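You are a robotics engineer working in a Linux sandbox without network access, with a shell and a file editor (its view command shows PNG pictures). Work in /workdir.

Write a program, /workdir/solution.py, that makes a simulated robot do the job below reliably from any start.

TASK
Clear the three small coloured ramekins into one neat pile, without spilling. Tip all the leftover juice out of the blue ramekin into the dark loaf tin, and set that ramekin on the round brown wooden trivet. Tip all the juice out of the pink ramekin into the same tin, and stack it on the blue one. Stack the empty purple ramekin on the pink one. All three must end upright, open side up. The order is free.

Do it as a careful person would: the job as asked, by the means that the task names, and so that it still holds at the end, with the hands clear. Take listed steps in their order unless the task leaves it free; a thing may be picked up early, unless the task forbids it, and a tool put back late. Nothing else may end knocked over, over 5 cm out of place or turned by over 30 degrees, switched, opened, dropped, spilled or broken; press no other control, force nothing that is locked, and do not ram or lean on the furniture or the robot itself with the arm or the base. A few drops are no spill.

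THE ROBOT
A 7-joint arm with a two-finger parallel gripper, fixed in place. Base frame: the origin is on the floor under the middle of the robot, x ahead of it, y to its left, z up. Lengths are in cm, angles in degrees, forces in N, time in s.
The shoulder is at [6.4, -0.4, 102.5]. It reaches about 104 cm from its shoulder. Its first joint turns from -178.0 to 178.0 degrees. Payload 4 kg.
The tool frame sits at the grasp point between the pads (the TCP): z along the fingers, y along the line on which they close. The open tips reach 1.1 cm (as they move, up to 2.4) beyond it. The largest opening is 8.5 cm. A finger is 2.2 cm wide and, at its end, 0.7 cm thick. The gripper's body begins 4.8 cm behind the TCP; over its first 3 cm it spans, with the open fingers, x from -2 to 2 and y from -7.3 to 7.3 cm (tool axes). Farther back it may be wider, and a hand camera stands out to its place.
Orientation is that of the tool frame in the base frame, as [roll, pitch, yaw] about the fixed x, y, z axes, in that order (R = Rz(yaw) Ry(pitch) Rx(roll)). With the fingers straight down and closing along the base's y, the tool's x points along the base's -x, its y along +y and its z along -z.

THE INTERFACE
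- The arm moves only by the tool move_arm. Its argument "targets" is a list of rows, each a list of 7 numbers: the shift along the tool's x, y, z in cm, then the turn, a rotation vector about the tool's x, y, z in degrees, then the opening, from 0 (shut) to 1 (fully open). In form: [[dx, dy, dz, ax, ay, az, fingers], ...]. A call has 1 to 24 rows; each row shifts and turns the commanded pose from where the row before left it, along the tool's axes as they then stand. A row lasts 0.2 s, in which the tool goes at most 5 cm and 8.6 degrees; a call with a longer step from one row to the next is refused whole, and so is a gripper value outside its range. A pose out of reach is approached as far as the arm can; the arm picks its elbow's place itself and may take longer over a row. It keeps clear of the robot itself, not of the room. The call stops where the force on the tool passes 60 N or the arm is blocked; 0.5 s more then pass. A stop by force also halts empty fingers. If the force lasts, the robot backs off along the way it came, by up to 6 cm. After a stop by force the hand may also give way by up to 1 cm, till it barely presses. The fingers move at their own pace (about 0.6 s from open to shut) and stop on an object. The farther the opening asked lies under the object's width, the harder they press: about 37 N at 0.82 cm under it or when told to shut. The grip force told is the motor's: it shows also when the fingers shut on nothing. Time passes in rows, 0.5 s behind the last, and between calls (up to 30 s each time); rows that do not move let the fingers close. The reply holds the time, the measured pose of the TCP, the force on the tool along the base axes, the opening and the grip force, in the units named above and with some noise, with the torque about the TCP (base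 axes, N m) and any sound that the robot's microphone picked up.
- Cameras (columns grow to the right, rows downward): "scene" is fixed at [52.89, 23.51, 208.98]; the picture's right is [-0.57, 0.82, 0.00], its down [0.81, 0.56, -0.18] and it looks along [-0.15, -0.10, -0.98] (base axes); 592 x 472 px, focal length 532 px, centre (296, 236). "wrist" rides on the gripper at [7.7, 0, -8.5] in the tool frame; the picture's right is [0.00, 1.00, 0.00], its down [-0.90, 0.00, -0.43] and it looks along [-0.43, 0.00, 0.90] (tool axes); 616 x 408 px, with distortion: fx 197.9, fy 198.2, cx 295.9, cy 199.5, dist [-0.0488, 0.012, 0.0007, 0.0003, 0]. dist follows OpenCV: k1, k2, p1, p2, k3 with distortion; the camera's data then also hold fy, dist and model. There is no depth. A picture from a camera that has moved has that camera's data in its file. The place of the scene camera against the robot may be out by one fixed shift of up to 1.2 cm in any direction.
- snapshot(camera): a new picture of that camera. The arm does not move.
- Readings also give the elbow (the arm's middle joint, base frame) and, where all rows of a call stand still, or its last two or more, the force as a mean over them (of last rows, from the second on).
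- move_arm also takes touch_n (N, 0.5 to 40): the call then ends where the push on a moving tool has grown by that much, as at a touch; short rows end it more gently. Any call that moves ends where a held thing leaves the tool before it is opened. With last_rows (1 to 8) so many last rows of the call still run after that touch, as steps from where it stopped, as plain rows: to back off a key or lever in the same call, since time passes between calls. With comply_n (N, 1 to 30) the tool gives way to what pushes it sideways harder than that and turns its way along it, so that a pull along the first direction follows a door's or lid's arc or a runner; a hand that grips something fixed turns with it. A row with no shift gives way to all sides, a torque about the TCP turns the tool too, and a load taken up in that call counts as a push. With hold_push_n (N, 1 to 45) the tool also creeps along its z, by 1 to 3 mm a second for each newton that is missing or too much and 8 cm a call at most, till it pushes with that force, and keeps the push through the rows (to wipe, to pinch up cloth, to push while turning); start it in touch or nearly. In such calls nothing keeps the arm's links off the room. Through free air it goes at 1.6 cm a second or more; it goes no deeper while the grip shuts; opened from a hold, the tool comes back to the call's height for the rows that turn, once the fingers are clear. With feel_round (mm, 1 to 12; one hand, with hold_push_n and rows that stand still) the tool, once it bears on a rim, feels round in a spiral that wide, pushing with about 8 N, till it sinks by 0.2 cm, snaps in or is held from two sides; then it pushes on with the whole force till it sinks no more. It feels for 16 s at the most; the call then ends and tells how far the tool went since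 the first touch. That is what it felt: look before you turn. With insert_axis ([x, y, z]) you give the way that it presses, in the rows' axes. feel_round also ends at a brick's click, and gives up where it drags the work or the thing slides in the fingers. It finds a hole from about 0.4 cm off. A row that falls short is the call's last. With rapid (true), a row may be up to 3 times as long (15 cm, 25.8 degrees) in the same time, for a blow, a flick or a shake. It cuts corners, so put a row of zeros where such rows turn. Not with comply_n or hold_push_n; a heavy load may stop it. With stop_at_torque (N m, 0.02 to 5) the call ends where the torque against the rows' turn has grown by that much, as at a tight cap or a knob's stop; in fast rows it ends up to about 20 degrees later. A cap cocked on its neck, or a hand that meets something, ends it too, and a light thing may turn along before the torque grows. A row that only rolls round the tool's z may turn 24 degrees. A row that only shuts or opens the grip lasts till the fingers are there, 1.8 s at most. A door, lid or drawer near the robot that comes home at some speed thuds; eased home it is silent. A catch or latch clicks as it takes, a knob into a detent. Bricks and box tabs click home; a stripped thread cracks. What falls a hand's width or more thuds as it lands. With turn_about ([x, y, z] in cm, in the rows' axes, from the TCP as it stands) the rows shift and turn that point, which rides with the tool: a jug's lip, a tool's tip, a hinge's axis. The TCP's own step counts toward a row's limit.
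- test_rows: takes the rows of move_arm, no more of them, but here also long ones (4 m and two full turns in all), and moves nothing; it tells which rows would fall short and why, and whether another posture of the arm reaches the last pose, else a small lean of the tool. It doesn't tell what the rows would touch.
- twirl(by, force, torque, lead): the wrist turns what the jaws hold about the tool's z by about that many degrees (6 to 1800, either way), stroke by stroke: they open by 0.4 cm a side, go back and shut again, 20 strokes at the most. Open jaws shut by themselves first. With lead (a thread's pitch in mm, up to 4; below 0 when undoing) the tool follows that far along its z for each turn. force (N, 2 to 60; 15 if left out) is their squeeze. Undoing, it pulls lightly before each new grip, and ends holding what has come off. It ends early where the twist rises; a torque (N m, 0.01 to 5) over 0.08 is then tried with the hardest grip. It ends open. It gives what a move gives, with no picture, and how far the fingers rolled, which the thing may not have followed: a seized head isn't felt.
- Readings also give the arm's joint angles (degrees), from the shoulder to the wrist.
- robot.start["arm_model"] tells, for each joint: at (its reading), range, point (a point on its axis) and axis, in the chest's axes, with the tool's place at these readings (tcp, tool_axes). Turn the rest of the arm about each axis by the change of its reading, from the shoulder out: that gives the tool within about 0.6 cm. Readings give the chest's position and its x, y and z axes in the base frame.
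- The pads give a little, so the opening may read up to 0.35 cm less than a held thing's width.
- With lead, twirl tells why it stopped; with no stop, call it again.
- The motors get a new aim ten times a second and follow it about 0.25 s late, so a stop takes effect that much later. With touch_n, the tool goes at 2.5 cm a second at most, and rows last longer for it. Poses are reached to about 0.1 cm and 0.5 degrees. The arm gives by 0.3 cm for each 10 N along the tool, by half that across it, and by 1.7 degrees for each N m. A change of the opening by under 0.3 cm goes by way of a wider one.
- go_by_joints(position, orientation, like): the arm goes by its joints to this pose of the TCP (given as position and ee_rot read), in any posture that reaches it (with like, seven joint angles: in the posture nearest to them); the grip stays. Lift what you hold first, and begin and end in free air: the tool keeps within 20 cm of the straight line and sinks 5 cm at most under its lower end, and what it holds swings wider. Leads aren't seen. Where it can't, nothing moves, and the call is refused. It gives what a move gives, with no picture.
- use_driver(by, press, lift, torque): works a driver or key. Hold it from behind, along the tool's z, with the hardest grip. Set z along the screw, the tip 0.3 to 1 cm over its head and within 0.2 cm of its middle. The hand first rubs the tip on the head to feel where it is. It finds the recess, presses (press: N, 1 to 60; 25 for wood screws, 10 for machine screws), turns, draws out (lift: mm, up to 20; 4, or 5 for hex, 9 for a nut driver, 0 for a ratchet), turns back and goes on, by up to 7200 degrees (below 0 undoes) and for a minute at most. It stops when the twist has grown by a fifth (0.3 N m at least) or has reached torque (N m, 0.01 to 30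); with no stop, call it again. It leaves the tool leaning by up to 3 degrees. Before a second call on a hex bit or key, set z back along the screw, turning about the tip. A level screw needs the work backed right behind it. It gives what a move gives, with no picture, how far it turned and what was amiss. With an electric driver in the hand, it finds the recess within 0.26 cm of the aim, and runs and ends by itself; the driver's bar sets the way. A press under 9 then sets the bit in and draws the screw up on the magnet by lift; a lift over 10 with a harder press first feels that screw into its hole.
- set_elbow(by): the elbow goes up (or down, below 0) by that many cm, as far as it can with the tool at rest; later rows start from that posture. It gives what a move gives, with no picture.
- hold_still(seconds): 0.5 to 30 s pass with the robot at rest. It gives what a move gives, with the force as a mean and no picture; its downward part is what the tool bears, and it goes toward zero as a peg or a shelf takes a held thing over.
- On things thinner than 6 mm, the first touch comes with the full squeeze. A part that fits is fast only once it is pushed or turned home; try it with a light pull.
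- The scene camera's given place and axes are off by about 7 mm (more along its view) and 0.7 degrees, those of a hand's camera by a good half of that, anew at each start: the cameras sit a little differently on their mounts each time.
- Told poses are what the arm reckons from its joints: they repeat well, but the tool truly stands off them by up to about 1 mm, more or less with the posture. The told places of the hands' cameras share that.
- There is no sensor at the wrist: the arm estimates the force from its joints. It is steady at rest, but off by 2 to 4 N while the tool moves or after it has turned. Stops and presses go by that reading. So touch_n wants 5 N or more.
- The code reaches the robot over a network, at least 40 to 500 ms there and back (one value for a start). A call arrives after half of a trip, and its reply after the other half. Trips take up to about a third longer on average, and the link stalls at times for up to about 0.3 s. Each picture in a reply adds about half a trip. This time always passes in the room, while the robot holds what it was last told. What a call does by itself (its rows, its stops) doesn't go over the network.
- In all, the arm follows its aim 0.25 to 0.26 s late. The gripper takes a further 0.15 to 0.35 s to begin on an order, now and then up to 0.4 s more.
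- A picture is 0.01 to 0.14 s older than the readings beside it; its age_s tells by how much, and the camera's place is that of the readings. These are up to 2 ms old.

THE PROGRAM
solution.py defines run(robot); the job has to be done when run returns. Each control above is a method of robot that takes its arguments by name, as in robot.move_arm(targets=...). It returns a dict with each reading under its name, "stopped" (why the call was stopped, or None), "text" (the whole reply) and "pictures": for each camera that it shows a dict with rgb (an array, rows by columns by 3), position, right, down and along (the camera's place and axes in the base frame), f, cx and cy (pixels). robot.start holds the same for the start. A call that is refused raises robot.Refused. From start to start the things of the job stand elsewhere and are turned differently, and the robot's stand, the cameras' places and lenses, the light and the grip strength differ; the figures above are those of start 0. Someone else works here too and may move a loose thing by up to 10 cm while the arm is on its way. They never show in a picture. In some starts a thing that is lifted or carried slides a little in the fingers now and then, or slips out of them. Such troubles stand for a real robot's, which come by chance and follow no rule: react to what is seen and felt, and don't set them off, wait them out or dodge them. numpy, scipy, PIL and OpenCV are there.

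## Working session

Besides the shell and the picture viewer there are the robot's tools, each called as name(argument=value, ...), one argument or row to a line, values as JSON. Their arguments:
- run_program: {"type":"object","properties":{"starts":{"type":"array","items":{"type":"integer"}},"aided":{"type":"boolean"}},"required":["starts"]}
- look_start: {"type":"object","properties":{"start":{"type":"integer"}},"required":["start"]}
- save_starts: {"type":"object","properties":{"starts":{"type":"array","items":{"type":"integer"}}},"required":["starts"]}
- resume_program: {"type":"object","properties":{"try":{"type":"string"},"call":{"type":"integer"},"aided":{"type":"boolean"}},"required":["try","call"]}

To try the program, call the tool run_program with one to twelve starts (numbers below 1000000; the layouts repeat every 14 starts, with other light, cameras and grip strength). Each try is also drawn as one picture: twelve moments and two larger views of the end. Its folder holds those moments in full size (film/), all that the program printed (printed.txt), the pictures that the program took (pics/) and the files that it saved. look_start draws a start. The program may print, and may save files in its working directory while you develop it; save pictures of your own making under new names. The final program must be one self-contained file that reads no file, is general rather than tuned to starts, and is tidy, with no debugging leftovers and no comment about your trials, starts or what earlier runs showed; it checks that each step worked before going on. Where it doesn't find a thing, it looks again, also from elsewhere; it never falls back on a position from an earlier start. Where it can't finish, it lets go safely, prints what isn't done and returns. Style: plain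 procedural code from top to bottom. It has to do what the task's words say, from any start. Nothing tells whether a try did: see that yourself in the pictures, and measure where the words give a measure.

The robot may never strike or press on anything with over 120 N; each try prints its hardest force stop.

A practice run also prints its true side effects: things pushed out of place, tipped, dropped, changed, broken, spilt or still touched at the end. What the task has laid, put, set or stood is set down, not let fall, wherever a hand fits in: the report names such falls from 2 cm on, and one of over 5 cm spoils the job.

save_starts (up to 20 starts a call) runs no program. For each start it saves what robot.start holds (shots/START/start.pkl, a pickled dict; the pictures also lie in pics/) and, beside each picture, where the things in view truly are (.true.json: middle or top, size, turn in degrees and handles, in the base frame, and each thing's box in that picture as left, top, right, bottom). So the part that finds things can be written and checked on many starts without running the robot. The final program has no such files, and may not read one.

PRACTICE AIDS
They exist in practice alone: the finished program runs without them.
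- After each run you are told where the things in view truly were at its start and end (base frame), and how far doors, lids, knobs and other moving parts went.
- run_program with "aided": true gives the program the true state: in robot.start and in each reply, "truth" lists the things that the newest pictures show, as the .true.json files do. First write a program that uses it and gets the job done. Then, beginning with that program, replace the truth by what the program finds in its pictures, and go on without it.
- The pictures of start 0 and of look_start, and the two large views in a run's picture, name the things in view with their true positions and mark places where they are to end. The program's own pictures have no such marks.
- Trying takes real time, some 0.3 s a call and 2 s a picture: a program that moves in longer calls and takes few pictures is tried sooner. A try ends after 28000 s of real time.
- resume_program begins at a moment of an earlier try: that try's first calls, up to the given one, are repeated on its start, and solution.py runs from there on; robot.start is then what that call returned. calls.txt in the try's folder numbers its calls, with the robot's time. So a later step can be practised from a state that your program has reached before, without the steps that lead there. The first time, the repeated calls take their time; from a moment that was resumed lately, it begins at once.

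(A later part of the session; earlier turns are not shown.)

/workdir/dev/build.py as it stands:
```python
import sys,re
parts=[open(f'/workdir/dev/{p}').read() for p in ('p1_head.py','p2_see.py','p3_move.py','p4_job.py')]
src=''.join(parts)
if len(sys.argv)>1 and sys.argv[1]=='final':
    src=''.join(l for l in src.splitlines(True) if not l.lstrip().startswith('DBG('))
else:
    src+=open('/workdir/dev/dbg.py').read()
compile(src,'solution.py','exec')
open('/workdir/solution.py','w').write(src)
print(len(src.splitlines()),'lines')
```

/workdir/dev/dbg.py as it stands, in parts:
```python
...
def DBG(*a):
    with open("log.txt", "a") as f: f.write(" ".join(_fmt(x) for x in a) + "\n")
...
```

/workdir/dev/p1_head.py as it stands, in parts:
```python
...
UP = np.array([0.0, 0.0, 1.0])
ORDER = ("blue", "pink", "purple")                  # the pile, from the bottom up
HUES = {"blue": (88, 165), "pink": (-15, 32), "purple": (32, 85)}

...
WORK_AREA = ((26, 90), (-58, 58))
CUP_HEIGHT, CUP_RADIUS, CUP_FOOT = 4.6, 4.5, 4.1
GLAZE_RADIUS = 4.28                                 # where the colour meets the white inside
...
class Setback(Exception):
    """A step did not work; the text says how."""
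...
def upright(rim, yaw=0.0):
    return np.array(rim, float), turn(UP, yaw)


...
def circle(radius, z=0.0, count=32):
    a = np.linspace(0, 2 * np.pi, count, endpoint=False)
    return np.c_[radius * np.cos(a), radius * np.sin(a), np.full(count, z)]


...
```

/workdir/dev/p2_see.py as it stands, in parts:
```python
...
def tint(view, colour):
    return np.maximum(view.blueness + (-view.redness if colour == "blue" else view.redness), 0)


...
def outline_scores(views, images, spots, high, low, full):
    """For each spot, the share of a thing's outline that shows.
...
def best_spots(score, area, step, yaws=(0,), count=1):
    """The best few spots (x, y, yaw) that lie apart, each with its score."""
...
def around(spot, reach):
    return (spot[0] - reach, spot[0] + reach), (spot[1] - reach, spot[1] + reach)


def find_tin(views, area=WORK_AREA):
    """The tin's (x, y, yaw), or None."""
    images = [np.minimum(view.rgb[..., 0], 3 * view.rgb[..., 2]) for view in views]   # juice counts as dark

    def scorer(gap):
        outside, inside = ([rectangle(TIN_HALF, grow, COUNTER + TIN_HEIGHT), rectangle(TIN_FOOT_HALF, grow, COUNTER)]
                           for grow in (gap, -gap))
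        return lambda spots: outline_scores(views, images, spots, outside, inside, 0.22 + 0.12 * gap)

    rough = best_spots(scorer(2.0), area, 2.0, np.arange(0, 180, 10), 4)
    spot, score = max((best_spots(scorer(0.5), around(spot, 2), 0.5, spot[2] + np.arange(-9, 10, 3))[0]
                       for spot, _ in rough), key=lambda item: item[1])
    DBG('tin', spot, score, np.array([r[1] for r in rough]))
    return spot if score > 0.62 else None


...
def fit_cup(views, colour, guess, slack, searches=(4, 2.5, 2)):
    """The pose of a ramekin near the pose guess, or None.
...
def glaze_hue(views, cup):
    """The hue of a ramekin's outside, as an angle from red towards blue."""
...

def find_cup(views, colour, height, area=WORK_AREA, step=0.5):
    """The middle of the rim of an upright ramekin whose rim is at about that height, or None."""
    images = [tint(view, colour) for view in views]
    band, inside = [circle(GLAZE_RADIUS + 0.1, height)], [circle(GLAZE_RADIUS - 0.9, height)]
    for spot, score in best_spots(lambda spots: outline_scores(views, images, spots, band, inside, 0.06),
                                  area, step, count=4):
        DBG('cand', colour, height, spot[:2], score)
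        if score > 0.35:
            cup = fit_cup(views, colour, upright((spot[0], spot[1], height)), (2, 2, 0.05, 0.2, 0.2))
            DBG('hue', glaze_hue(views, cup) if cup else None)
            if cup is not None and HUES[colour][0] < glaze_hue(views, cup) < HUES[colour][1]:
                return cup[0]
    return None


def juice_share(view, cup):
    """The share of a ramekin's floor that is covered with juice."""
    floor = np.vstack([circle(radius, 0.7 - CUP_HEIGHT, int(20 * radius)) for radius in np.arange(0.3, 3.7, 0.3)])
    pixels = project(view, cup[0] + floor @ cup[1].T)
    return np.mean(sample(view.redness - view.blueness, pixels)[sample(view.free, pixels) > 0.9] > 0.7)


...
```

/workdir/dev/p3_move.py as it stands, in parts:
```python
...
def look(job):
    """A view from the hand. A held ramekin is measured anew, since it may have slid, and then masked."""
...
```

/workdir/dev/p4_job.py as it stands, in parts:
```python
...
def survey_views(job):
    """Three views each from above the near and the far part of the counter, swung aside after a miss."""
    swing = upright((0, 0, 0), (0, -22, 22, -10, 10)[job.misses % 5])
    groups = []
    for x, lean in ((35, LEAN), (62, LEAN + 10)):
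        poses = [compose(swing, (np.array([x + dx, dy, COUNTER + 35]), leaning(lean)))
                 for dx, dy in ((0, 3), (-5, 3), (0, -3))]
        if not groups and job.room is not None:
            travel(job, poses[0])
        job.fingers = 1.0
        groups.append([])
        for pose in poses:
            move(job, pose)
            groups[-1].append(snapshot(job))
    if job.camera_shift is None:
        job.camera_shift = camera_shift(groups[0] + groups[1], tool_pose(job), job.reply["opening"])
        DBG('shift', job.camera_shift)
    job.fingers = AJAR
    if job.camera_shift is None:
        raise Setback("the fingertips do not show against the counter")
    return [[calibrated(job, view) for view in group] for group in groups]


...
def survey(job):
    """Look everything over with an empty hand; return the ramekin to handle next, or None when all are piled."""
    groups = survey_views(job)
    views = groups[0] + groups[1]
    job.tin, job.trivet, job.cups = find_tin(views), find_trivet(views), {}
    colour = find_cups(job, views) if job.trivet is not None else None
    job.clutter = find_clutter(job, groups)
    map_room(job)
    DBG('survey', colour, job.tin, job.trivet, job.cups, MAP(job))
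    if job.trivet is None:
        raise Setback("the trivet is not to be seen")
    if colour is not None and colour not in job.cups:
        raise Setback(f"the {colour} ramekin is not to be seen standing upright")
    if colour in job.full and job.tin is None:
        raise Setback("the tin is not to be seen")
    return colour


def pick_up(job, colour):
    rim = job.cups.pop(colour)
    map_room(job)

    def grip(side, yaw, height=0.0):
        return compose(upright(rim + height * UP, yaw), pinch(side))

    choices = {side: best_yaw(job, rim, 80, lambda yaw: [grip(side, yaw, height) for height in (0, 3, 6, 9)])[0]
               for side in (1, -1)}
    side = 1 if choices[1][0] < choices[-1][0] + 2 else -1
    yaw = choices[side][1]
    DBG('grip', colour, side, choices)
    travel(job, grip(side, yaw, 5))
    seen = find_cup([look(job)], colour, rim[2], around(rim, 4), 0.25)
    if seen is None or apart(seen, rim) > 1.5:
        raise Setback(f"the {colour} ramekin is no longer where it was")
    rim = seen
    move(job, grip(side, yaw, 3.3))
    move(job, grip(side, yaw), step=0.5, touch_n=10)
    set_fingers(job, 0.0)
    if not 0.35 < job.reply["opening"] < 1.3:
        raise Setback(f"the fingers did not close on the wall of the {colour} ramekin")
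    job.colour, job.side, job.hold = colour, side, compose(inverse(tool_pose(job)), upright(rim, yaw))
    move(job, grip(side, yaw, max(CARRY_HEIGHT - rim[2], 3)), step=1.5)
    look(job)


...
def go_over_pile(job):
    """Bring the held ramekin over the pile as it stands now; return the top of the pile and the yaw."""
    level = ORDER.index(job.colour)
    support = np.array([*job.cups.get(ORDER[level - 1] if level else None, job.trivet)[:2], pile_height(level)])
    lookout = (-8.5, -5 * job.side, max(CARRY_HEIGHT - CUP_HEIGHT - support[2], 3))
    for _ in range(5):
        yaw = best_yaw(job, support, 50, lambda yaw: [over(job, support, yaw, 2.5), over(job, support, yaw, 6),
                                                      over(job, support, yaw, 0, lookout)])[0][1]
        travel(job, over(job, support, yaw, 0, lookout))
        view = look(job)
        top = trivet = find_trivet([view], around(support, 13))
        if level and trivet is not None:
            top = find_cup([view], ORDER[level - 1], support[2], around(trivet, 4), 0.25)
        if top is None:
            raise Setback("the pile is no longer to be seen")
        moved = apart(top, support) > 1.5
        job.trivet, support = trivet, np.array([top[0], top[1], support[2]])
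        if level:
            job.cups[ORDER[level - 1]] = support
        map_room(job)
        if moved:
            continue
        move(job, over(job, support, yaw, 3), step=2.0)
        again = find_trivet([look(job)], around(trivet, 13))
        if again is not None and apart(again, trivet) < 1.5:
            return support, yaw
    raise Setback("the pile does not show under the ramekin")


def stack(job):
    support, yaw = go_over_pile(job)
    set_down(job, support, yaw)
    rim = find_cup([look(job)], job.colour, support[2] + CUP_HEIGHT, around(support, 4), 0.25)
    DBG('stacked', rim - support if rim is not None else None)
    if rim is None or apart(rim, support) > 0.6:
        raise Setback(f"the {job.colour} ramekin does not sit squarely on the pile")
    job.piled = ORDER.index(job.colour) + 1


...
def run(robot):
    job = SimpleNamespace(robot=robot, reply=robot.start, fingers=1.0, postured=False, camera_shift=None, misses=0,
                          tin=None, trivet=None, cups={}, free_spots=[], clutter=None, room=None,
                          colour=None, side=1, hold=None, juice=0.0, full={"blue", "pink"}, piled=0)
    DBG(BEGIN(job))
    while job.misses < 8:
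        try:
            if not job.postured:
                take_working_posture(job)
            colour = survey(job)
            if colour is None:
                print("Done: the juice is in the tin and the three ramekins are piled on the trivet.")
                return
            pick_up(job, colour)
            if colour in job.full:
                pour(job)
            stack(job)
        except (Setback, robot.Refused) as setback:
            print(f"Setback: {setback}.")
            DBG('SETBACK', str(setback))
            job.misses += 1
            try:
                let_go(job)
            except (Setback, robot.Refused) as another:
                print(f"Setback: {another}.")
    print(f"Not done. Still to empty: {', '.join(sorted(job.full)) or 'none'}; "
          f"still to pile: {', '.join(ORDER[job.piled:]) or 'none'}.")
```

```bash
cd /workdir; grep -v "^sent\|^cand\|^hue\|^route" runs/006_start21/log.txt | cut -c1-230 | awk '!/^PIC/ || NR%1==0' | head -150
```

```text
begin
PIC 0 ram[70.4, -4.9, 93.3]0 loa[44.9, 21.7, 94.5]0 woo[53.0, -37.0, 92.8] ram[43.5, -14.6, 93.3]0 ram[38.2, -33.9, 93.3]0
PIC 1 ram[70.4, -4.9, 93.3]0 loa[44.9, 21.7, 94.5]0 woo[53.0, -37.0, 92.8] ram[43.5, -14.6, 93.3]0 ram[38.2, -33.9, 93.3]0
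PIC 2 ram[70.4, -4.9, 93.3]0 loa[44.9, 21.7, 94.5]0 woo[53.0, -37.0, 92.8] ram[43.5, -14.6, 93.3]0 ram[38.2, -33.9, 93.3]0
PIC 3 ram[70.4, -4.9, 93.3]0 loa[44.9, 21.7, 94.5]0 woo[53.0, -37.0, 92.8] ram[43.5, -14.6, 93.3]0 ram[38.2, -33.9, 93.3]0
PIC 4 ram[70.4, -4.9, 93.3]0 loa[44.9, 21.7, 94.5]0 woo[53.0, -37.0, 92.8] ram[43.5, -14.6, 93.3]0 ram[38.2, -33.9, 93.3]0
PIC 5 ram[70.4, -4.9, 93.3]0 loa[44.9, 21.7, 94.5]0 woo[53.0, -37.0, 92.8] ram[43.5, -14.6, 93.3]0 ram[38.2, -33.9, 93.3]0
shift [-0.12  0.04  0.78]
tin [ 45.38  21.25 160.  ] 0.72 [0.93 0.8  0.66 0.57]
trivet [ 53.2 -36.8] 0.96 0.68
fit blue [70.54 -4.66 95.65] [-0.21  0.09  0.05  0.03 -0.05] 0.90 0.47
fit pink [ 43.77 -14.54  95.58] [-0.1  -0.16 -0.02  0.08 -0.08] 1.00 0.16
fit purple [ 43.77 -14.54  95.58] [-0.1  -0.16 -0.02  0.08 -0.08] 1.00 0.16
fit purple [ 38.51 -33.82  95.61] [ 0.01 -0.19  0.01 -0.08  0.  ] 0.98 0.19
survey blue [ 45.38  21.25 160.  ] [ 53.2 -36.8  92.8] {blue: [70.54 -4.66 95.65], pink: [ 43.77 -14.54  95.58], purple: [ 38.51 -33.82  95.61]} 
grip blue 1 {1: (0.38 15.87), -1: (1.30 -54.13)}
PIC 6 ram[70.4, -4.9, 93.3]0 loa[44.9, 21.7, 94.5]0 woo[53.0, -37.0, 92.8] ram[43.5, -14.6, 93.3]0 ram[38.2, -33.9, 93.3]0
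fit blue [70.47 -4.88 95.67] [-0.13 -0.03  0.02 -0.04 -0.02] 1.00 0.15
PIC 7 ram[70.7, -4.8, 102.7]2 loa[44.9, 21.7, 94.5]0 woo[53.0, -37.0, 92.8] ram[43.5, -14.6, 93.3]0 ram[38.2, -33.9, 93.3]0
fit blue [ 70.64  -4.71 104.99] [ 0.21  0.07  0.06 -2.1  -2.35] 1.00 0.03
held [ 70.74  -4.79 102.7 ] [ 0.18  0.08 -0.03] [-2.59 -1.7   0.18] juice 0.95
PIC 8 ram[40.6, 10.8, 107.6]2 loa[44.9, 21.7, 94.5]0 woo[53.0, -37.0, 92.8] ram[43.5, -14.6, 93.3]0 ram[38.2, -33.9, 93.3]0
fit blue [ 40.74  10.83 109.89] [ 0.04 -0.01 -0.02 -0.37  0.06] 1.00 0.06
held [ 40.73  10.82 107.59] [ 0.21  0.05 -0.05] [-2.89 -1.48  0.17] juice 0.84
tin [ 45.5   21.88 161.  ] 0.89 [0.98 0.7  0.67 0.66]
pouryaw [  0.66   8.98   1.09  18.98   1.81  28.98   3.6   38.98   6.72  -1.02   8.08  48.98  16.71  58.98  31.92  68.98  32.96 -11.02  76.25 -21.02 123.46  78.98]
PIC 9 ram[44.7, 26.4, 102.1]1 loa[44.9, 21.7, 94.5]0 woo[53.0, -37.0, 92.8] ram[43.5, -14.6, 93.3]0 ram[38.2, -33.9, 93.3]0
fit blue [ 44.77  26.42 104.46] [-0.05  0.03  0.11  0.45  0.2 ] 1.00 0.04
held [ 44.77  26.43 102.16] [0.16 0.1  0.06] [-2.41 -1.35  0.17] juice 0.84
tin [ 45.    21.12 162.  ] 0.99 [1.   1.   0.98 0.93]
PIC 10 ram[44.9, 26.4, 101.9]4 loa[44.9, 21.7, 94.5]0 woo[53.0, -37.0, 92.8] ram[43.5, -14.6, 93.3]0 ram[38.2, -33.9, 93.3]0
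fit blue [ 44.81  26.35 104.15] [ 0.05 -0.04 -0.29 -0.18 -4.48] 1.00 0.11
held [ 44.99  26.36 101.86] [ 0.21  0.04 -0.23] [-3.27 -5.76  0.28] juice 0.00
PIC 11 ram[43.6, -35.5, 103.0]2 loa[44.9, 21.7, 94.5]0 woo[53.0, -37.0, 92.8] ram[43.5, -14.6, 93.3]0 ram[38.2, -33.9, 93.3]0
fit blue [ 43.6  -35.55 105.28] [-0.06  0.05  0.01  0.52 -0.64] 1.00 0.10
held [ 43.63 -35.54 102.98] [ 0.13  0.05 -0.23] [-2.47 -5.95  0.32] juice 0.00
trivet [ 52.8 -37. ] 0.97 0.62
PIC 12 ram[52.9, -36.9, 98.1]2 loa[44.9, 21.7, 94.5]0 woo[53.0, -37.0, 92.8] ram[43.5, -14.6, 93.3]0 ram[38.2, -33.9, 93.3]0
fit blue [ 52.91 -36.96 100.46] [ 0.03  0.02  0.11  0.49 -0.48] 1.00 0.07
held [ 52.94 -36.94  98.16] [ 0.13  0.09 -0.12] [-1.79 -6.03  0.36] juice 0.00
trivet [ 53.6 -37. ] 1.00 0.55
PIC 13 ram[52.8, -37.0, 95.1]0 loa[44.9, 21.7, 94.5]0 woo[53.0, -37.0, 92.8] ram[43.5, -14.6, 93.3]0 ram[38.2, -33.9, 93.3]0
fit blue [ 52.82 -36.96  97.45] [-0.02  0.01 -0.03 -0.65  0.24] 1.00 0.09
held [ 52.81 -37.    95.15] [ 0.11  0.09 -0.15] [-2.44 -6.24  0.33] juice 0.00
foot True [ 0.01 -0.03  0.05] [0.   0.02]
PIC 14 ram[52.8, -37.0, 95.1]0 loa[44.9, 21.7, 94.5]0 woo[53.0, -37.0, 92.8] ram[43.5, -14.6, 93.3]0 ram[38.2, -33.9, 93.3]0
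fit blue [ 52.8  -37.03  97.41] [-0.06 -0.03  0.01 -0.02  0.02] 1.00 0.07
stacked [ 0.   -0.03  4.61]
PIC 15 ram[52.8, -37.0, 95.1]0 loa[44.9, 21.7, 94.5]0 woo[53.0, -37.0, 92.8] ram[43.5, -14.6, 93.3]0 ram[38.2, -33.9, 93.3]0
PIC 16 ram[52.8, -37.0, 95.1]0 loa[44.9, 21.7, 94.5]0 woo[53.0, -37.0, 92.8] ram[43.5, -14.6, 93.3]0 ram[38.2, -33.9, 93.3]0
PIC 17 ram[52.8, -37.0, 95.1]0 loa[44.9, 21.7, 94.5]0 woo[53.0, -37.0, 92.8] ram[43.5, -14.6, 93.3]0 ram[38.2, -33.9, 93.3]0
PIC 18 ram[52.8, -37.0, 95.1]0 loa[44.9, 21.7, 94.5]0 woo[53.0, -37.0, 92.8] ram[43.5, -14.6, 93.3]0 ram[38.2, -33.9, 93.3]0
PIC 19 ram[52.8, -37.0, 95.1]0 loa[44.9, 21.7, 94.5]0 woo[53.0, -37.0, 92.8] ram[43.5, -14.6, 93.3]0 ram[38.2, -33.9, 93.3]0
PIC 20 ram[52.8, -37.0, 95.1]0 loa[44.9, 21.7, 94.5]0 woo[53.0, -37.0, 92.8] ram[43.5, -14.6, 93.3]0 ram[38.2, -33.9, 93.3]0
tin [ 45.38  21.25 161.  ] 0.71 [0.91 0.9  0.9  0.81]
trivet [ 53.2 -36.8] 0.78 0.64
fit blue [ 53.05 -36.91  97.42] [ 0.1  -0.11  0.02 -0.08  0.01] 0.87 0.36
fit pink [ 43.78 -14.54  95.57] [ 0.03 -0.16 -0.03  0.1  -0.07] 1.00 0.20
fit purple [ 43.78 -14.54  95.57] [ 0.03 -0.16 -0.03  0.1  -0.07] 1.00 0.20
fit purple [ 38.51 -33.8   95.61] [ 0.01 -0.18  0.01 -0.09 -0.  ] 0.98 0.18
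survey pink [ 45.38  21.25 161.  ] [ 53.2 -36.8  92.8] {blue: [ 53.05 -36.91  97.42], pink: [ 43.78 -14.54  95.57], purple: [ 38.51 -33.8   95.61]} 
grip pink 1 {1: (0.25 -21.05), -1: (0.25 -21.05)}
PIC 21 ram[52.8, -37.0, 95.1]0 loa[44.9, 21.7, 94.5]0 woo[53.0, -37.0, 92.8] ram[43.5, -14.6, 93.3]0 ram[38.2, -33.9, 93.3]0
fit pink [ 43.58 -14.64  95.59] [ 0.18 -0.04  0.01  0.01 -0.03] 1.00 0.16
PIC 22 ram[52.8, -37.0, 95.1]0 loa[44.9, 21.7, 94.5]0 woo[53.0, -37.0, 92.8] ram[43.8, -14.7, 102.9]1 ram[38.2, -33.9, 93.3]0
fit pink [ 43.84 -14.65 105.27] [ 0.32 -0.15  0.14 -0.4  -0.56] 0.98 0.03
held [ 43.84 -14.67 102.97] [0.3  0.02 0.16] [-0.27 -0.6  -0.14] juice 0.96
PIC 23 ram[52.8, -37.0, 95.1]0 loa[44.9, 21.7, 94.5]0 woo[53.0, -37.0, 92.8] ram[40.8, 10.8, 107.6]1 ram[38.2, -33.9, 93.3]0
fit pink [ 40.87  10.82 109.9 ] [ 0.01 -0.03 -0.02  0.17 -0.18] 1.00 0.04
held [ 40.88  10.82 107.6 ] [ 0.3  -0.01  0.14] [-0.21 -0.84 -0.14] juice 0.83
tin [ 45.12  21.25 161.  ] 0.86 [0.97 0.87 0.83 0.76]
pouryaw [  0.25   8.51   0.37  18.51   1.02  28.51   2.71  38.51   6.57  48.51   8.69  -1.49  14.13  58.51  27.27  68.51  36.18 -11.49  78.9  -21.49  84.27  78.51]
PIC 24 ram[52.8, -37.0, 95.1]0 loa[44.9, 21.7, 94.5]0 woo[53.0, -37.0, 92.8] ram[44.4, 25.7, 102.0]1 ram[38.2, -33.9, 93.3]0
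fit pink [ 44.49  25.78 104.37] [ 0.02  0.01  0.04 -0.28 -0.17] 1.00 0.07
held [ 44.51  25.78 102.07] [ 0.32 -0.    0.18] [-0.51 -0.96 -0.14] juice 0.81
tin [ 44.5   21.12 164.  ] 0.98 [1.   0.97 0.88 0.76]
PIC 25 ram[52.8, -37.0, 95.1]0 loa[44.9, 21.7, 94.5]0 woo[53.0, -37.0, 92.8] ram[44.5, 25.7, 101.9]4 ram[38.2, -33.9, 93.3]0
fit pink [ 44.48  25.75 104.21] [ 0.    0.02 -0.24  0.43 -3.96] 1.00 0.06
held [ 44.64  25.77 101.91] [ 0.33  0.01 -0.06] [-0.7  -4.94 -0.12] juice 0.00
PIC 26 ram[52.8, -37.0, 95.1]0 loa[44.9, 21.7, 94.5]0 woo[53.0, -37.0, 92.8] ram[43.0, -35.6, 102.9]1 ram[38.2, -33.9, 93.3]0
fit pink [ 43.1  -35.61 105.32] [0.01 0.03 0.01 0.26 0.18] 1.00 0.06
held [ 43.1  -35.62 103.02] [ 0.32  0.04 -0.05] [-0.61 -4.64 -0.11] juice 0.00
trivet [ 53.05 -37.11] 0.98 0.54
fit blue [ 52.85 -37.    97.38] [ 0.05 -0.08 -0.02  0.02  0.04] 1.00 0.14
PIC 27 ram[52.8, -37.0, 95.1]0 loa[44.9, 21.7, 94.5]0 woo[53.0, -37.0, 92.8] ram[52.8, -37.0, 102.6]1 ram[38.2, -33.9, 93.3]0
fit pink [ 52.86 -36.98 104.93] [-0.02 -0.04 -0.01  0.06 -0.03] 1.00 0.04
held [ 52.85 -36.96 102.63] [ 0.32  0.   -0.06] [-0.54 -4.63 -0.11] juice 0.00
trivet [ 53.65 -37.11] 1.00 0.51
PIC 28 ram[52.8, -37.0, 95.1]0 loa[44.9, 21.7, 94.5]0 woo[53.0, -37.0, 92.8] ram[52.8, -37.0, 99.8]1 ram[38.2, -33.9, 93.3]0
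fit pink [ 52.87 -36.98 102.15] [-0.05  0.02 -0.02  0.2  -0.17] 1.00 0.05
held [ 52.88 -36.98  99.85] [ 0.27 -0.01 -0.09] [-0.28 -4.64 -0.1 ] juice 0.00
foot True [0.04 0.03 0.15] [-0. -0.]
PIC 29 ram[52.8, -37.0, 95.1]0 loa[44.9, 21.7, 94.5]0 woo[53.0, -37.0, 92.8] ram[52.8, -37.0, 99.7]0 ram[38.2, -33.9, 93.3]0
fit pink [ 52.9  -37.01 101.99] [ 0.11 -0.01 -0.01  0.03 -0.03] 1.00 0.14
stacked [ 0.05 -0.01  4.59]
PIC 30 ram[52.8, -37.0, 95.1]0 loa[44.9, 21.7, 94.5]0 woo[53.0, -37.0, 92.8] ram[52.8, -37.0, 99.7]0 ram[38.2, -33.9, 93.3]0
PIC 31 ram[52.8, -37.0, 95.1]0 loa[44.9, 21.7, 94.5]0 woo[53.0, -37.0, 92.8] ram[52.8, -37.0, 99.7]0 ram[38.2, -33.9, 93.3]0
PIC 32 ram[52.8, -37.0, 95.1]0 loa[44.9, 21.7, 94.5]0 woo[53.0, -37.0, 92.8] ram[52.8, -37.0, 99.7]0 ram[38.2, -33.9, 93.3]0
PIC 33 ram[52.8, -37.0, 95.1]0 loa[44.9, 21.7, 94.5]0 woo[53.0, -37.0, 92.8] ram[52.8, -37.0, 99.7]0 ram[38.2, -33.9, 93.3]0
PIC 34 ram[52.8, -37.0, 95.1]0 loa[44.9, 21.7, 94.5]0 woo[53.0, -37.0, 92.8] ram[52.8, -37.0, 99.7]0 ram[38.2, -33.9, 93.3]0
PIC 35 ram[52.8, -37.0, 95.1]0 loa[44.9, 21.7, 94.5]0 woo[53.0, -37.0, 92.8] ram[52.8, -37.0, 99.7]0 ram[38.2, -33.9, 93.3]0
tin [ 45.25  21.38 161.  ] 0.69 [0.94 0.9  0.82 0.7 ]
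trivet [ 53.2 -36.8] 0.74 0.64
fit pink [ 53.18 -36.95 101.99] [-0.02 -0.15 -0.01  0.27 -0.26] 0.96 0.24
fit purple [ 38.51 -33.8   95.61] [ 0.01 -0.18  0.01 -0.08 -0.  ] 1.00 0.19
survey purple [ 45.25  21.38 161.  ] [ 53.2 -36.8  92.8] {pink: [ 53.18 -36.95 101.99], purple: [ 38.51 -33.8   95.61]} 
grip purple 1 {1: (0.23 -46.11), -1: (0.23 -46.11)}
PIC 36 ram[52.8, -37.0, 95.1]0 loa[44.9, 21.7, 94.5]0 woo[53.0, -37.0, 92.8] ram[52.8, -37.0, 99.7]0 ram[39.8, -25.5, 93.3]0
SETBACK the purple ramekin is no longer where it was
PIC 37 ram[52.8, -37.0, 95.1]0 loa[44.9, 21.7, 94.5]0 woo[53.0, -37.0, 92.8] ram[52.8, -37.0, 99.7]0 ram[39.8, -25.5, 93.3]0
PIC 38 ram[52.8, -37.0, 95.1]0 loa[44.9, 21.7, 94.5]0 woo[53.0, -37.0, 92.8] ram[52.8, -37.0, 99.7]0 ram[39.8, -25.5, 93.3]0
PIC 39 ram[52.8, -37.0, 95.1]0 loa[44.9, 21.7, 94.5]0 woo[53.0, -37.0, 92.8] ram[52.8, -37.0, 99.7]0 ram[39.8, -25.5, 93.3]0
PIC 40 ram[52.8, -37.0, 95.1]0 loa[44.9, 21.7, 94.5]0 woo[53.0, -37.0, 92.8] ram[52.8, -37.0, 99.7]0 ram[39.8, -25.5, 93.3]0
PIC 41 ram[52.8, -37.0, 95.1]0 loa[44.9, 21.7, 94.5]0 woo[53.0, -37.0, 92.8] ram[52.8, -37.0, 99.7]0 ram[39.8, -25.5, 93.3]0
PIC 42 ram[52.8, -37.0, 95.1]0 loa[44.9, 21.7, 94.5]0 woo[53.0, -37.0, 92.8] ram[52.8, -37.0, 99.7]0 ram[39.8, -25.5, 93.3]0
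tin [ 44.62  21.38 161.  ] 0.74 [0.97 0.96 0.81 0.75]
trivet [ 53.4 -37. ] 0.77 0.62
fit pink [ 53.15 -36.99 102.05] [ 0.   -0.12  0.05  0.07 -0.12] 0.98 0.21
fit purple [ 40.05 -25.54  95.62] [-0.08 -0.17  0.02  0.06  0.03] 1.00 0.26
survey purple [ 44.62  21.38 161.  ] [ 53.4 -37.   92.8] {pink: [ 53.15 -36.99 102.05], purple: [ 40.05 -25.54  95.62]} 
grip purple 1 {1: (0.23 -36.87), -1: (0.23 -36.87)}
PIC 43 ram[52.8, -37.0, 95.1]0 loa[44.9, 21.7, 94.5]0 woo[53.0, -37.0, 92.8] ram[52.8, -37.0, 99.7]0 ram[39.8, -25.5, 93.3]0
fit purple [ 39.87 -25.51  95.63] [ 0.2  -0.04  0.01 -0.03  0.04] 1.00 0.19
PIC 44 ram[52.8, -37.0, 95.1]0 loa[44.9, 21.7, 94.5]0 woo[53.0, -37.0, 92.8] ram[52.8, -37.0, 99.7]0 ram[40.0, -25.6, 102.7]1
fit purple [ 40.   -25.55 104.99] [ 0.27  0.04 -0.01 -1.13  2.25] 1.00 0.06
held [ 39.92 -25.6  102.69] [ 0.18  0.04 -0.05] [-2.34  0.78  0.15] juice 0.00
PIC 45 ram[52.8, -37.0, 95.1]0 loa[44.9, 21.7, 94.5]0 woo[53.0, -37.0, 92.8] ram[52.8, -37.0, 99.7]0 ram[43.6, -35.9, 106.7]5
fit purple [ 43.48 -35.83 109.01] [ 0.1  -0.11 -0.54 -2.16 -3.15] 1.00 0.06
held [ 43.59 -35.92 106.72] [ 0.32  0.   -0.59] [-2.1  -3.03  0.2 ] juice 0.00
trivet [ 53.55 -36.99] 0.69 0.45
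fit pink [ 52.91 -36.97 102.02] [ 0.17  0.02  0.02 -0.04 -0.03] 1.00 0.21
PIC 46 ram[52.8, -37.0, 95.1]0 loa[44.9, 21.7, 94.5]0 woo[53.0, -37.0, 92.8] ram[52.8, -37.0, 99.7]0 ram[53.0, -36.9, 107.2]2
fit purple [ 52.99 -36.96 109.52] [ 0.   -0.03 -0.03  0.55 -0.12] 1.00 0.06
held [ 53.   -36.93 107.22] [ 0.35 -0.02 -0.62] [-1.59 -2.79  0.21] juice 0.00
trivet [ 53.35 -37.59] 1.00 0.52
PIC 47 ram[52.8, -37.0, 95.1]0 loa[44.9, 21.7, 94.5]0 woo[53.0, -37.0, 92.8] ram[52.8, -37.0, 99.7]0 ram[52.8, -37.0, 104.3]0
fit purple [ 52.91 -36.95 106.59] [ 0.03  0.04  0.06 -0.27  1.71] 1.00 0.06
held [ 52.85 -36.97 104.3 ] [ 0.34  0.03 -0.56] [-2.86 -1.62  0.17] juice 0.00
foot True [-0.13 -0.02 -0.  ] [0.03 0.01]
PIC 48 ram[52.8, -37.0, 95.1]0 loa[44.9, 21.7, 94.5]0 woo[53.0, -37.0, 92.8] ram[52.8, -37.0, 99.7]0 ram[52.8, -37.0, 104.3]0
fit purple [ 52.96 -36.95 106.62] [ 0.18 -0.1   0.02 -0.02  0.05] 1.00 0.26
stacked [0.05 0.02 4.62]
PIC 49 ram[52.8, -37.0, 95.1]0 loa[44.9, 21.7, 94.5]0 woo[53.0, -37.0, 92.8] ram[52.8, -37.0, 99.7]0 ram[52.8, -37.0, 104.3]0
PIC 50 ram[52.8, -37.0, 95.1]0 loa[44.9, 21.7, 94.5]0 woo[53.0, -37.0, 92.8] ram[52.8, -37.0, 99.7]0 ram[52.8, -37.0, 104.3]0
PIC 51 ram[52.8, -37.0, 95.1]0 loa[44.9, 21.7, 94.5]0 woo[53.0, -37.0, 92.8] ram[52.8, -37.0, 99.7]0 ram[52.8, -37.0, 104.3]0
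PIC 52 ram[52.8, -37.0, 95.1]0 loa[44.9, 21.7, 94.5]0 woo[53.0, -37.0, 92.8] ram[52.8, -37.0, 99.7]0 ram[52.8, -37.0, 104.3]0
PIC 53 ram[52.8, -37.0, 95.1]0 loa[44.9, 21.7, 94.5]0 woo[53.0, -37.0, 92.8] ram[52.8, -37.0, 99.7]0 ram[52.8, -37.0, 104.3]0
PIC 54 ram[52.8, -37.0, 95.1]0 loa[44.9, 21.7, 94.5]0 woo[53.0, -37.0, 92.8] ram[52.8, -37.0, 99.7]0 ram[52.8, -37.0, 104.3]0
tin [ 45.    21.25 161.  ] 0.74 [0.97 0.96 0.83 0.74]
trivet [ 53.2 -36.8] 0.77 0.61
```

View /workdir/runs/006_start21/film.png

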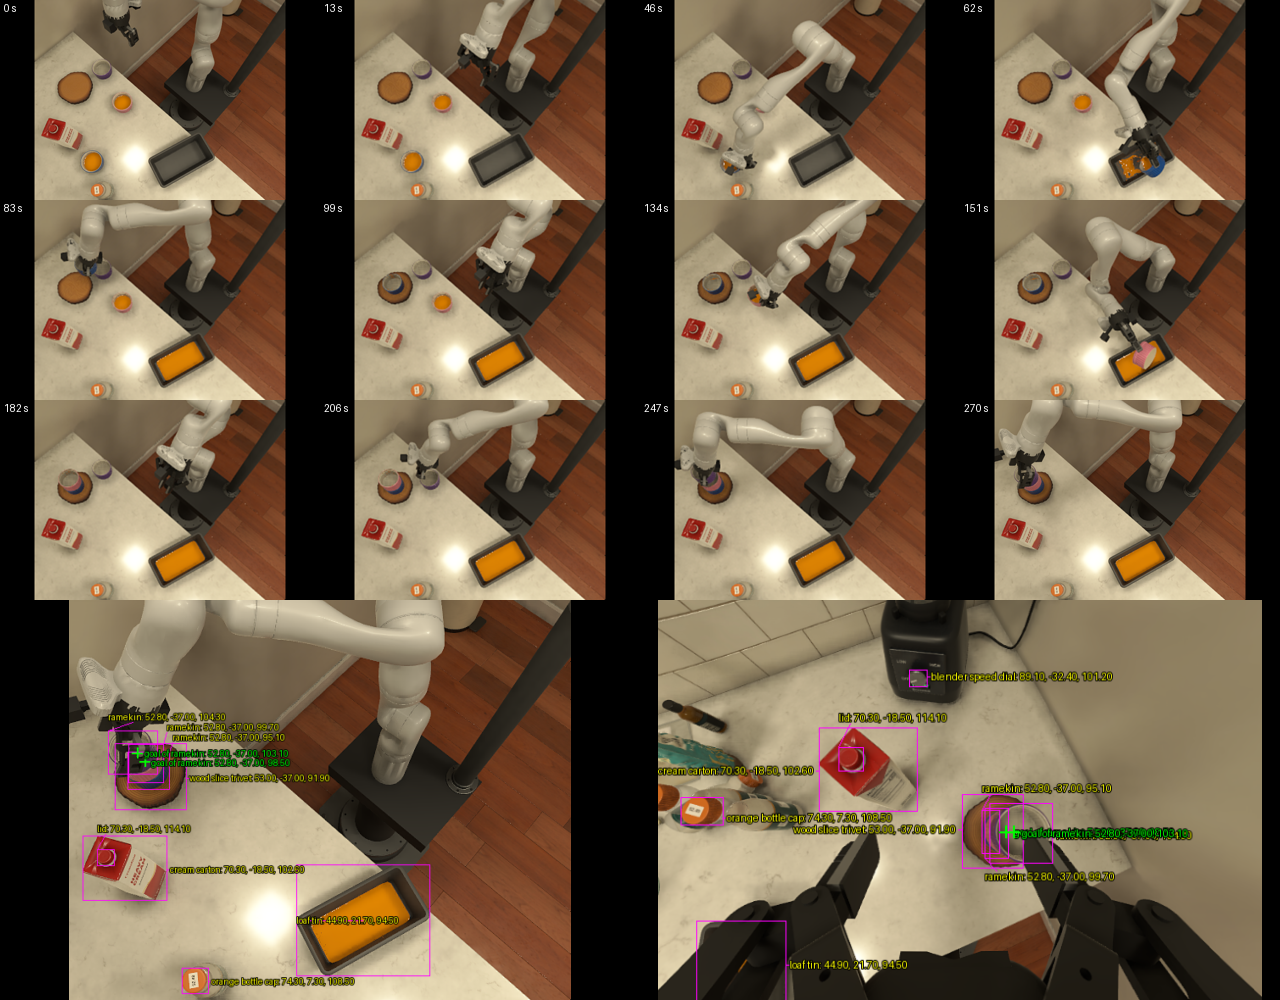

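View /workdir/start0/pics/000_scene.png

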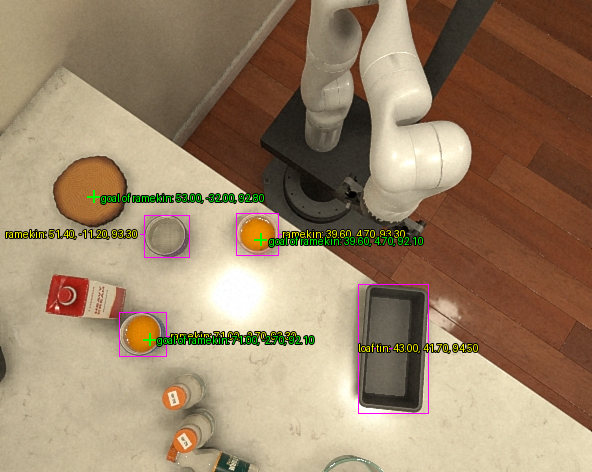

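```bash
cd /workdir; cat > dev/lg.py <<'E'
import sys,re
# compact log: truth only when changed
last={}
skip=tuple(sys.argv[2].split(',')) if len(sys.argv)>2 else ('sent','cand','hue','route','fit','pouryaw')
lo,hi=(int(x) for x in sys.argv[3].split('-')) if len(sys.argv)>3 else (0,9999)
n=0
for l in open(sys.argv[1]+'/log.txt'):
    l=l.rstrip()
    if l.startswith('PIC'):
        n=int(l.split()[1])
        items=re.findall(r'[a-z]{3}\[[^\]]*\]\d*',l); new=[i for i in items if i not in last]
        last=set(items)
        if lo<=n<=hi and (new or len(sys.argv)>3): print('PIC',n,*new)
        continue
    if l.startswith(skip) and 'STOP' not in l: continue
    if lo<=n<=hi: print(re.sub(r' +',' ',l)[:200])
E
python3 dev/lg.py runs/006_start28 sent,route,pouryaw 12-23
```

```text
PIC 12 ram[52.8, -32.1, 98.1]1
fit blue [ 52.84 -32.18 100.43] [ 0.06 -0.03 0.05 0.24 -0.38] 0.99 0.10
held [ 52.86 -32.16 98.13] [0.25 0.02 0.03] [-1.05 -1.09 0.16] juice 0.00
trivet [ 53.6 -32.2] 1.00 0.54
sent 10 {touch_n: 6} t=94.1 p=[54.58, -28.46, 98.04] op=0.75 F=[-0.7, -0.4, 0.6] q=[-1, 25, 38, 97, -19, 40, 12] el=140 STOP stopped in row 7: the force on the tool changed by as much as was asked; th
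PIC 13 ram[52.7, -32.2, 95.2]1
fit blue [ 52.77 -32.25 97.47] [-0.07 -0. -0.02 -0.33 0.2 ] 0.99 0.10
held [ 52.76 -32.27 95.17] [ 0.2 -0.02 0.01] [-1.44 -1.11 0.16] juice 0.00
foot True [-0.05 -0.09 0.07] [0. 0.01]
PIC 14 ram[52.7, -32.1, 95.1]0
cand blue 97.40 [ 52.8 -32.2] 0.89
fit blue [ 52.73 -32.3 97.38] [-0.07 -0.1 -0.02 0.02 -0.01] 0.99 0.08
hue 82.73
cand blue 97.40 [ 55.61 -29.95] 0.21
cand blue 97.40 [ 49.99 -31.2 ] 0.16
cand blue 97.40 [ 51.55 -28.39] 0.09
stacked None
SETBACK the blue ramekin does not sit squarely on the pile
PIC 15
PIC 16
PIC 17
PIC 18
PIC 19
PIC 20
tin [44.38 41.12 30. ] 0.66 [0.87 0.83 0.78 0.75]
trivet [ 53.2 -32.4] 0.88 0.59
cand purple 106.60 [ 53.33 -30.28] 0.16
cand purple 106.60 [ 47.95 -28.03] 0.14
cand purple 106.60 [ 54.7 -27.4] 0.11
cand purple 106.60 [ 49.7 -26.4] 0.10
cand pink 102.00 [ 50.58 -30.03] 0.31
cand pink 102.00 [ 52.95 -31.53] 0.19
cand pink 102.00 [ 54.08 -27.9 ] 0.15
cand pink 102.00 [ 47.7 -28.4] 0.12
cand blue 97.40 [ 52.7 -32.53] 0.40
fit blue [ 52.84 -32.54 97.43] [ 0.14 -0.02 0.03 0.02 0.03] 0.78 0.37
hue 99.28
cand pink 95.60 [39.88 4.25] 0.93
fit pink [39.75 4.34 95.56] [-0.13 0.09 -0.04 -0.08 0.03] 0.90 0.37
hue 13.94
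cand purple 95.60 [39.88 4.25] 0.93
fit purple [39.75 4.34 95.56] [-0.13 0.09 -0.04 -0.08 0.03] 0.90 0.37
hue 13.94
cand purple 95.60 [ 51.62 -11.5 ] 0.93
fit purple [ 51.69 -11.53 95.56] [ 0.07 -0.03 -0.04 -0.07 -0. ] 1.00 0.29
hue 59.77
survey blue [44.38 41.12 30. ] [ 53.2 -32.4 92.8] {blue: [ 52.84 -32.54 97.43], pink: [39.75 4.34 95.56], purple: [ 51.69 -11.53 95.56]}
grip blue 1 {1: (0.07 -34.79), -1: (0.12 -34.79)}
PIC 21
cand blue 97.43 [ 52.77 -32.23] 0.88
fit blue [ 52.72 -32.27 97.4 ] [-0.06 -0.04 -0.03 0.02 -0.01] 1.00 0.12
hue 83.92
cand blue 97.43 [ 55.46 -29.04] 0.22
cand blue 97.43 [ 49.52 -31.54] 0.14
cand blue 97.43 [ 50.59 -28.73] 0.09
SETBACK the blue ramekin is no longer where it was
PIC 22
PIC 23
```

```bash
cd /workdir/dev; python3 - <<'E'
h=open('p1_head.py').read()
h=h.replace('HUES = {"blue": (88, 165), "pink": (-15, 32), "purple": (32, 85)}','HUES = {"blue": (78, 165), "pink": (-15, 31), "purple": (31, 78)}')
open('p1_head.py','w').write(h)
t=open('p2_see.py').read()
a=t.index("def find_cup"); b=t.index("def juice_share")
t=t[:a]+'''def find_rims(views, colour, height, area, step):
    """The middles of level rims at that height whose colour is somewhat like the one asked for, the plainest first."""
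    images = [tint(view, colour) for view in views]
    band, inside = [circle(GLAZE_RADIUS + 0.1, height)], [circle(GLAZE_RADIUS - 0.9, height)]
    for spot, score in best_spots(lambda spots: outline_scores(views, images, spots, band, inside, 0.06),
                                  area, step, count=4):
        DBG('cand', colour, height, spot[:2], score)
        if score > 0.25:
            cup = fit_cup(views, colour, upright((spot[0], spot[1], height)), (2, 2, 0.05, 0.2, 0.2))
            DBG('hue', glaze_hue(views, cup) if cup else None)
            if cup is not None:
                yield cup[0]


def find_cup(views, colour, height, area=WORK_AREA):
    """The middle of the rim of the upright ramekin of that colour, if the rim is at that height."""
    return next((rim for rim in find_rims(views, colour, height, area, 0.5)
                 if HUES[colour][0] < glaze_hue(views, upright(rim)) < HUES[colour][1]), None)


def refind_cup(view, colour, rim):
    """The middle of a rim that should be near the point rim, from one close view, or None."""
    return next(find_rims([view], colour, rim[2], around(rim, 3), 0.25), None)


'''+t[b:]
t=t.replace("return spot if score > 0.62 else None","return spot if score > 0.52 else None")
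open('p2_see.py','w').write(t)
t=open('p4_job.py').read()
t=t.replace("find_cup([look(job)], colour, rim[2], around(rim, 4), 0.25)","refind_cup(look(job), colour, rim)")
t=t.replace("find_cup([view], ORDER[level - 1], support[2], around(trivet, 4), 0.25)","refind_cup(view, ORDER[level - 1], trivet + level * CUP_HEIGHT * UP)")
t=t.replace("find_cup([look(job)], job.colour, support[2] + CUP_HEIGHT, around(support, 4), 0.25)","refind_cup(look(job), job.colour, support + CUP_HEIGHT * UP)")
t=t.replace('''    groups = survey_views(job)
''','''    groups = survey_views(job)
''').replace('''    swing = upright((0, 0, 0), (0, -22, 22, -10, 10)[job.misses % 5])
''','''    swing = upright((0, 0, 0), (0, -22, 22, -10, 10)[job.misses % 5])
    job.misses += 1
''').replace('''        raise Setback("the tin is not to be seen")
''','''        raise Setback("the tin is not to be seen")
    job.misses = 0
''').replace("    while job.misses < 8:\n","    for _ in range(14):\n").replace("            job.misses += 1\n            try:","            try:")
open('p4_job.py','w').write(t)
E
python3 build.py
```

```text
858 lines
```

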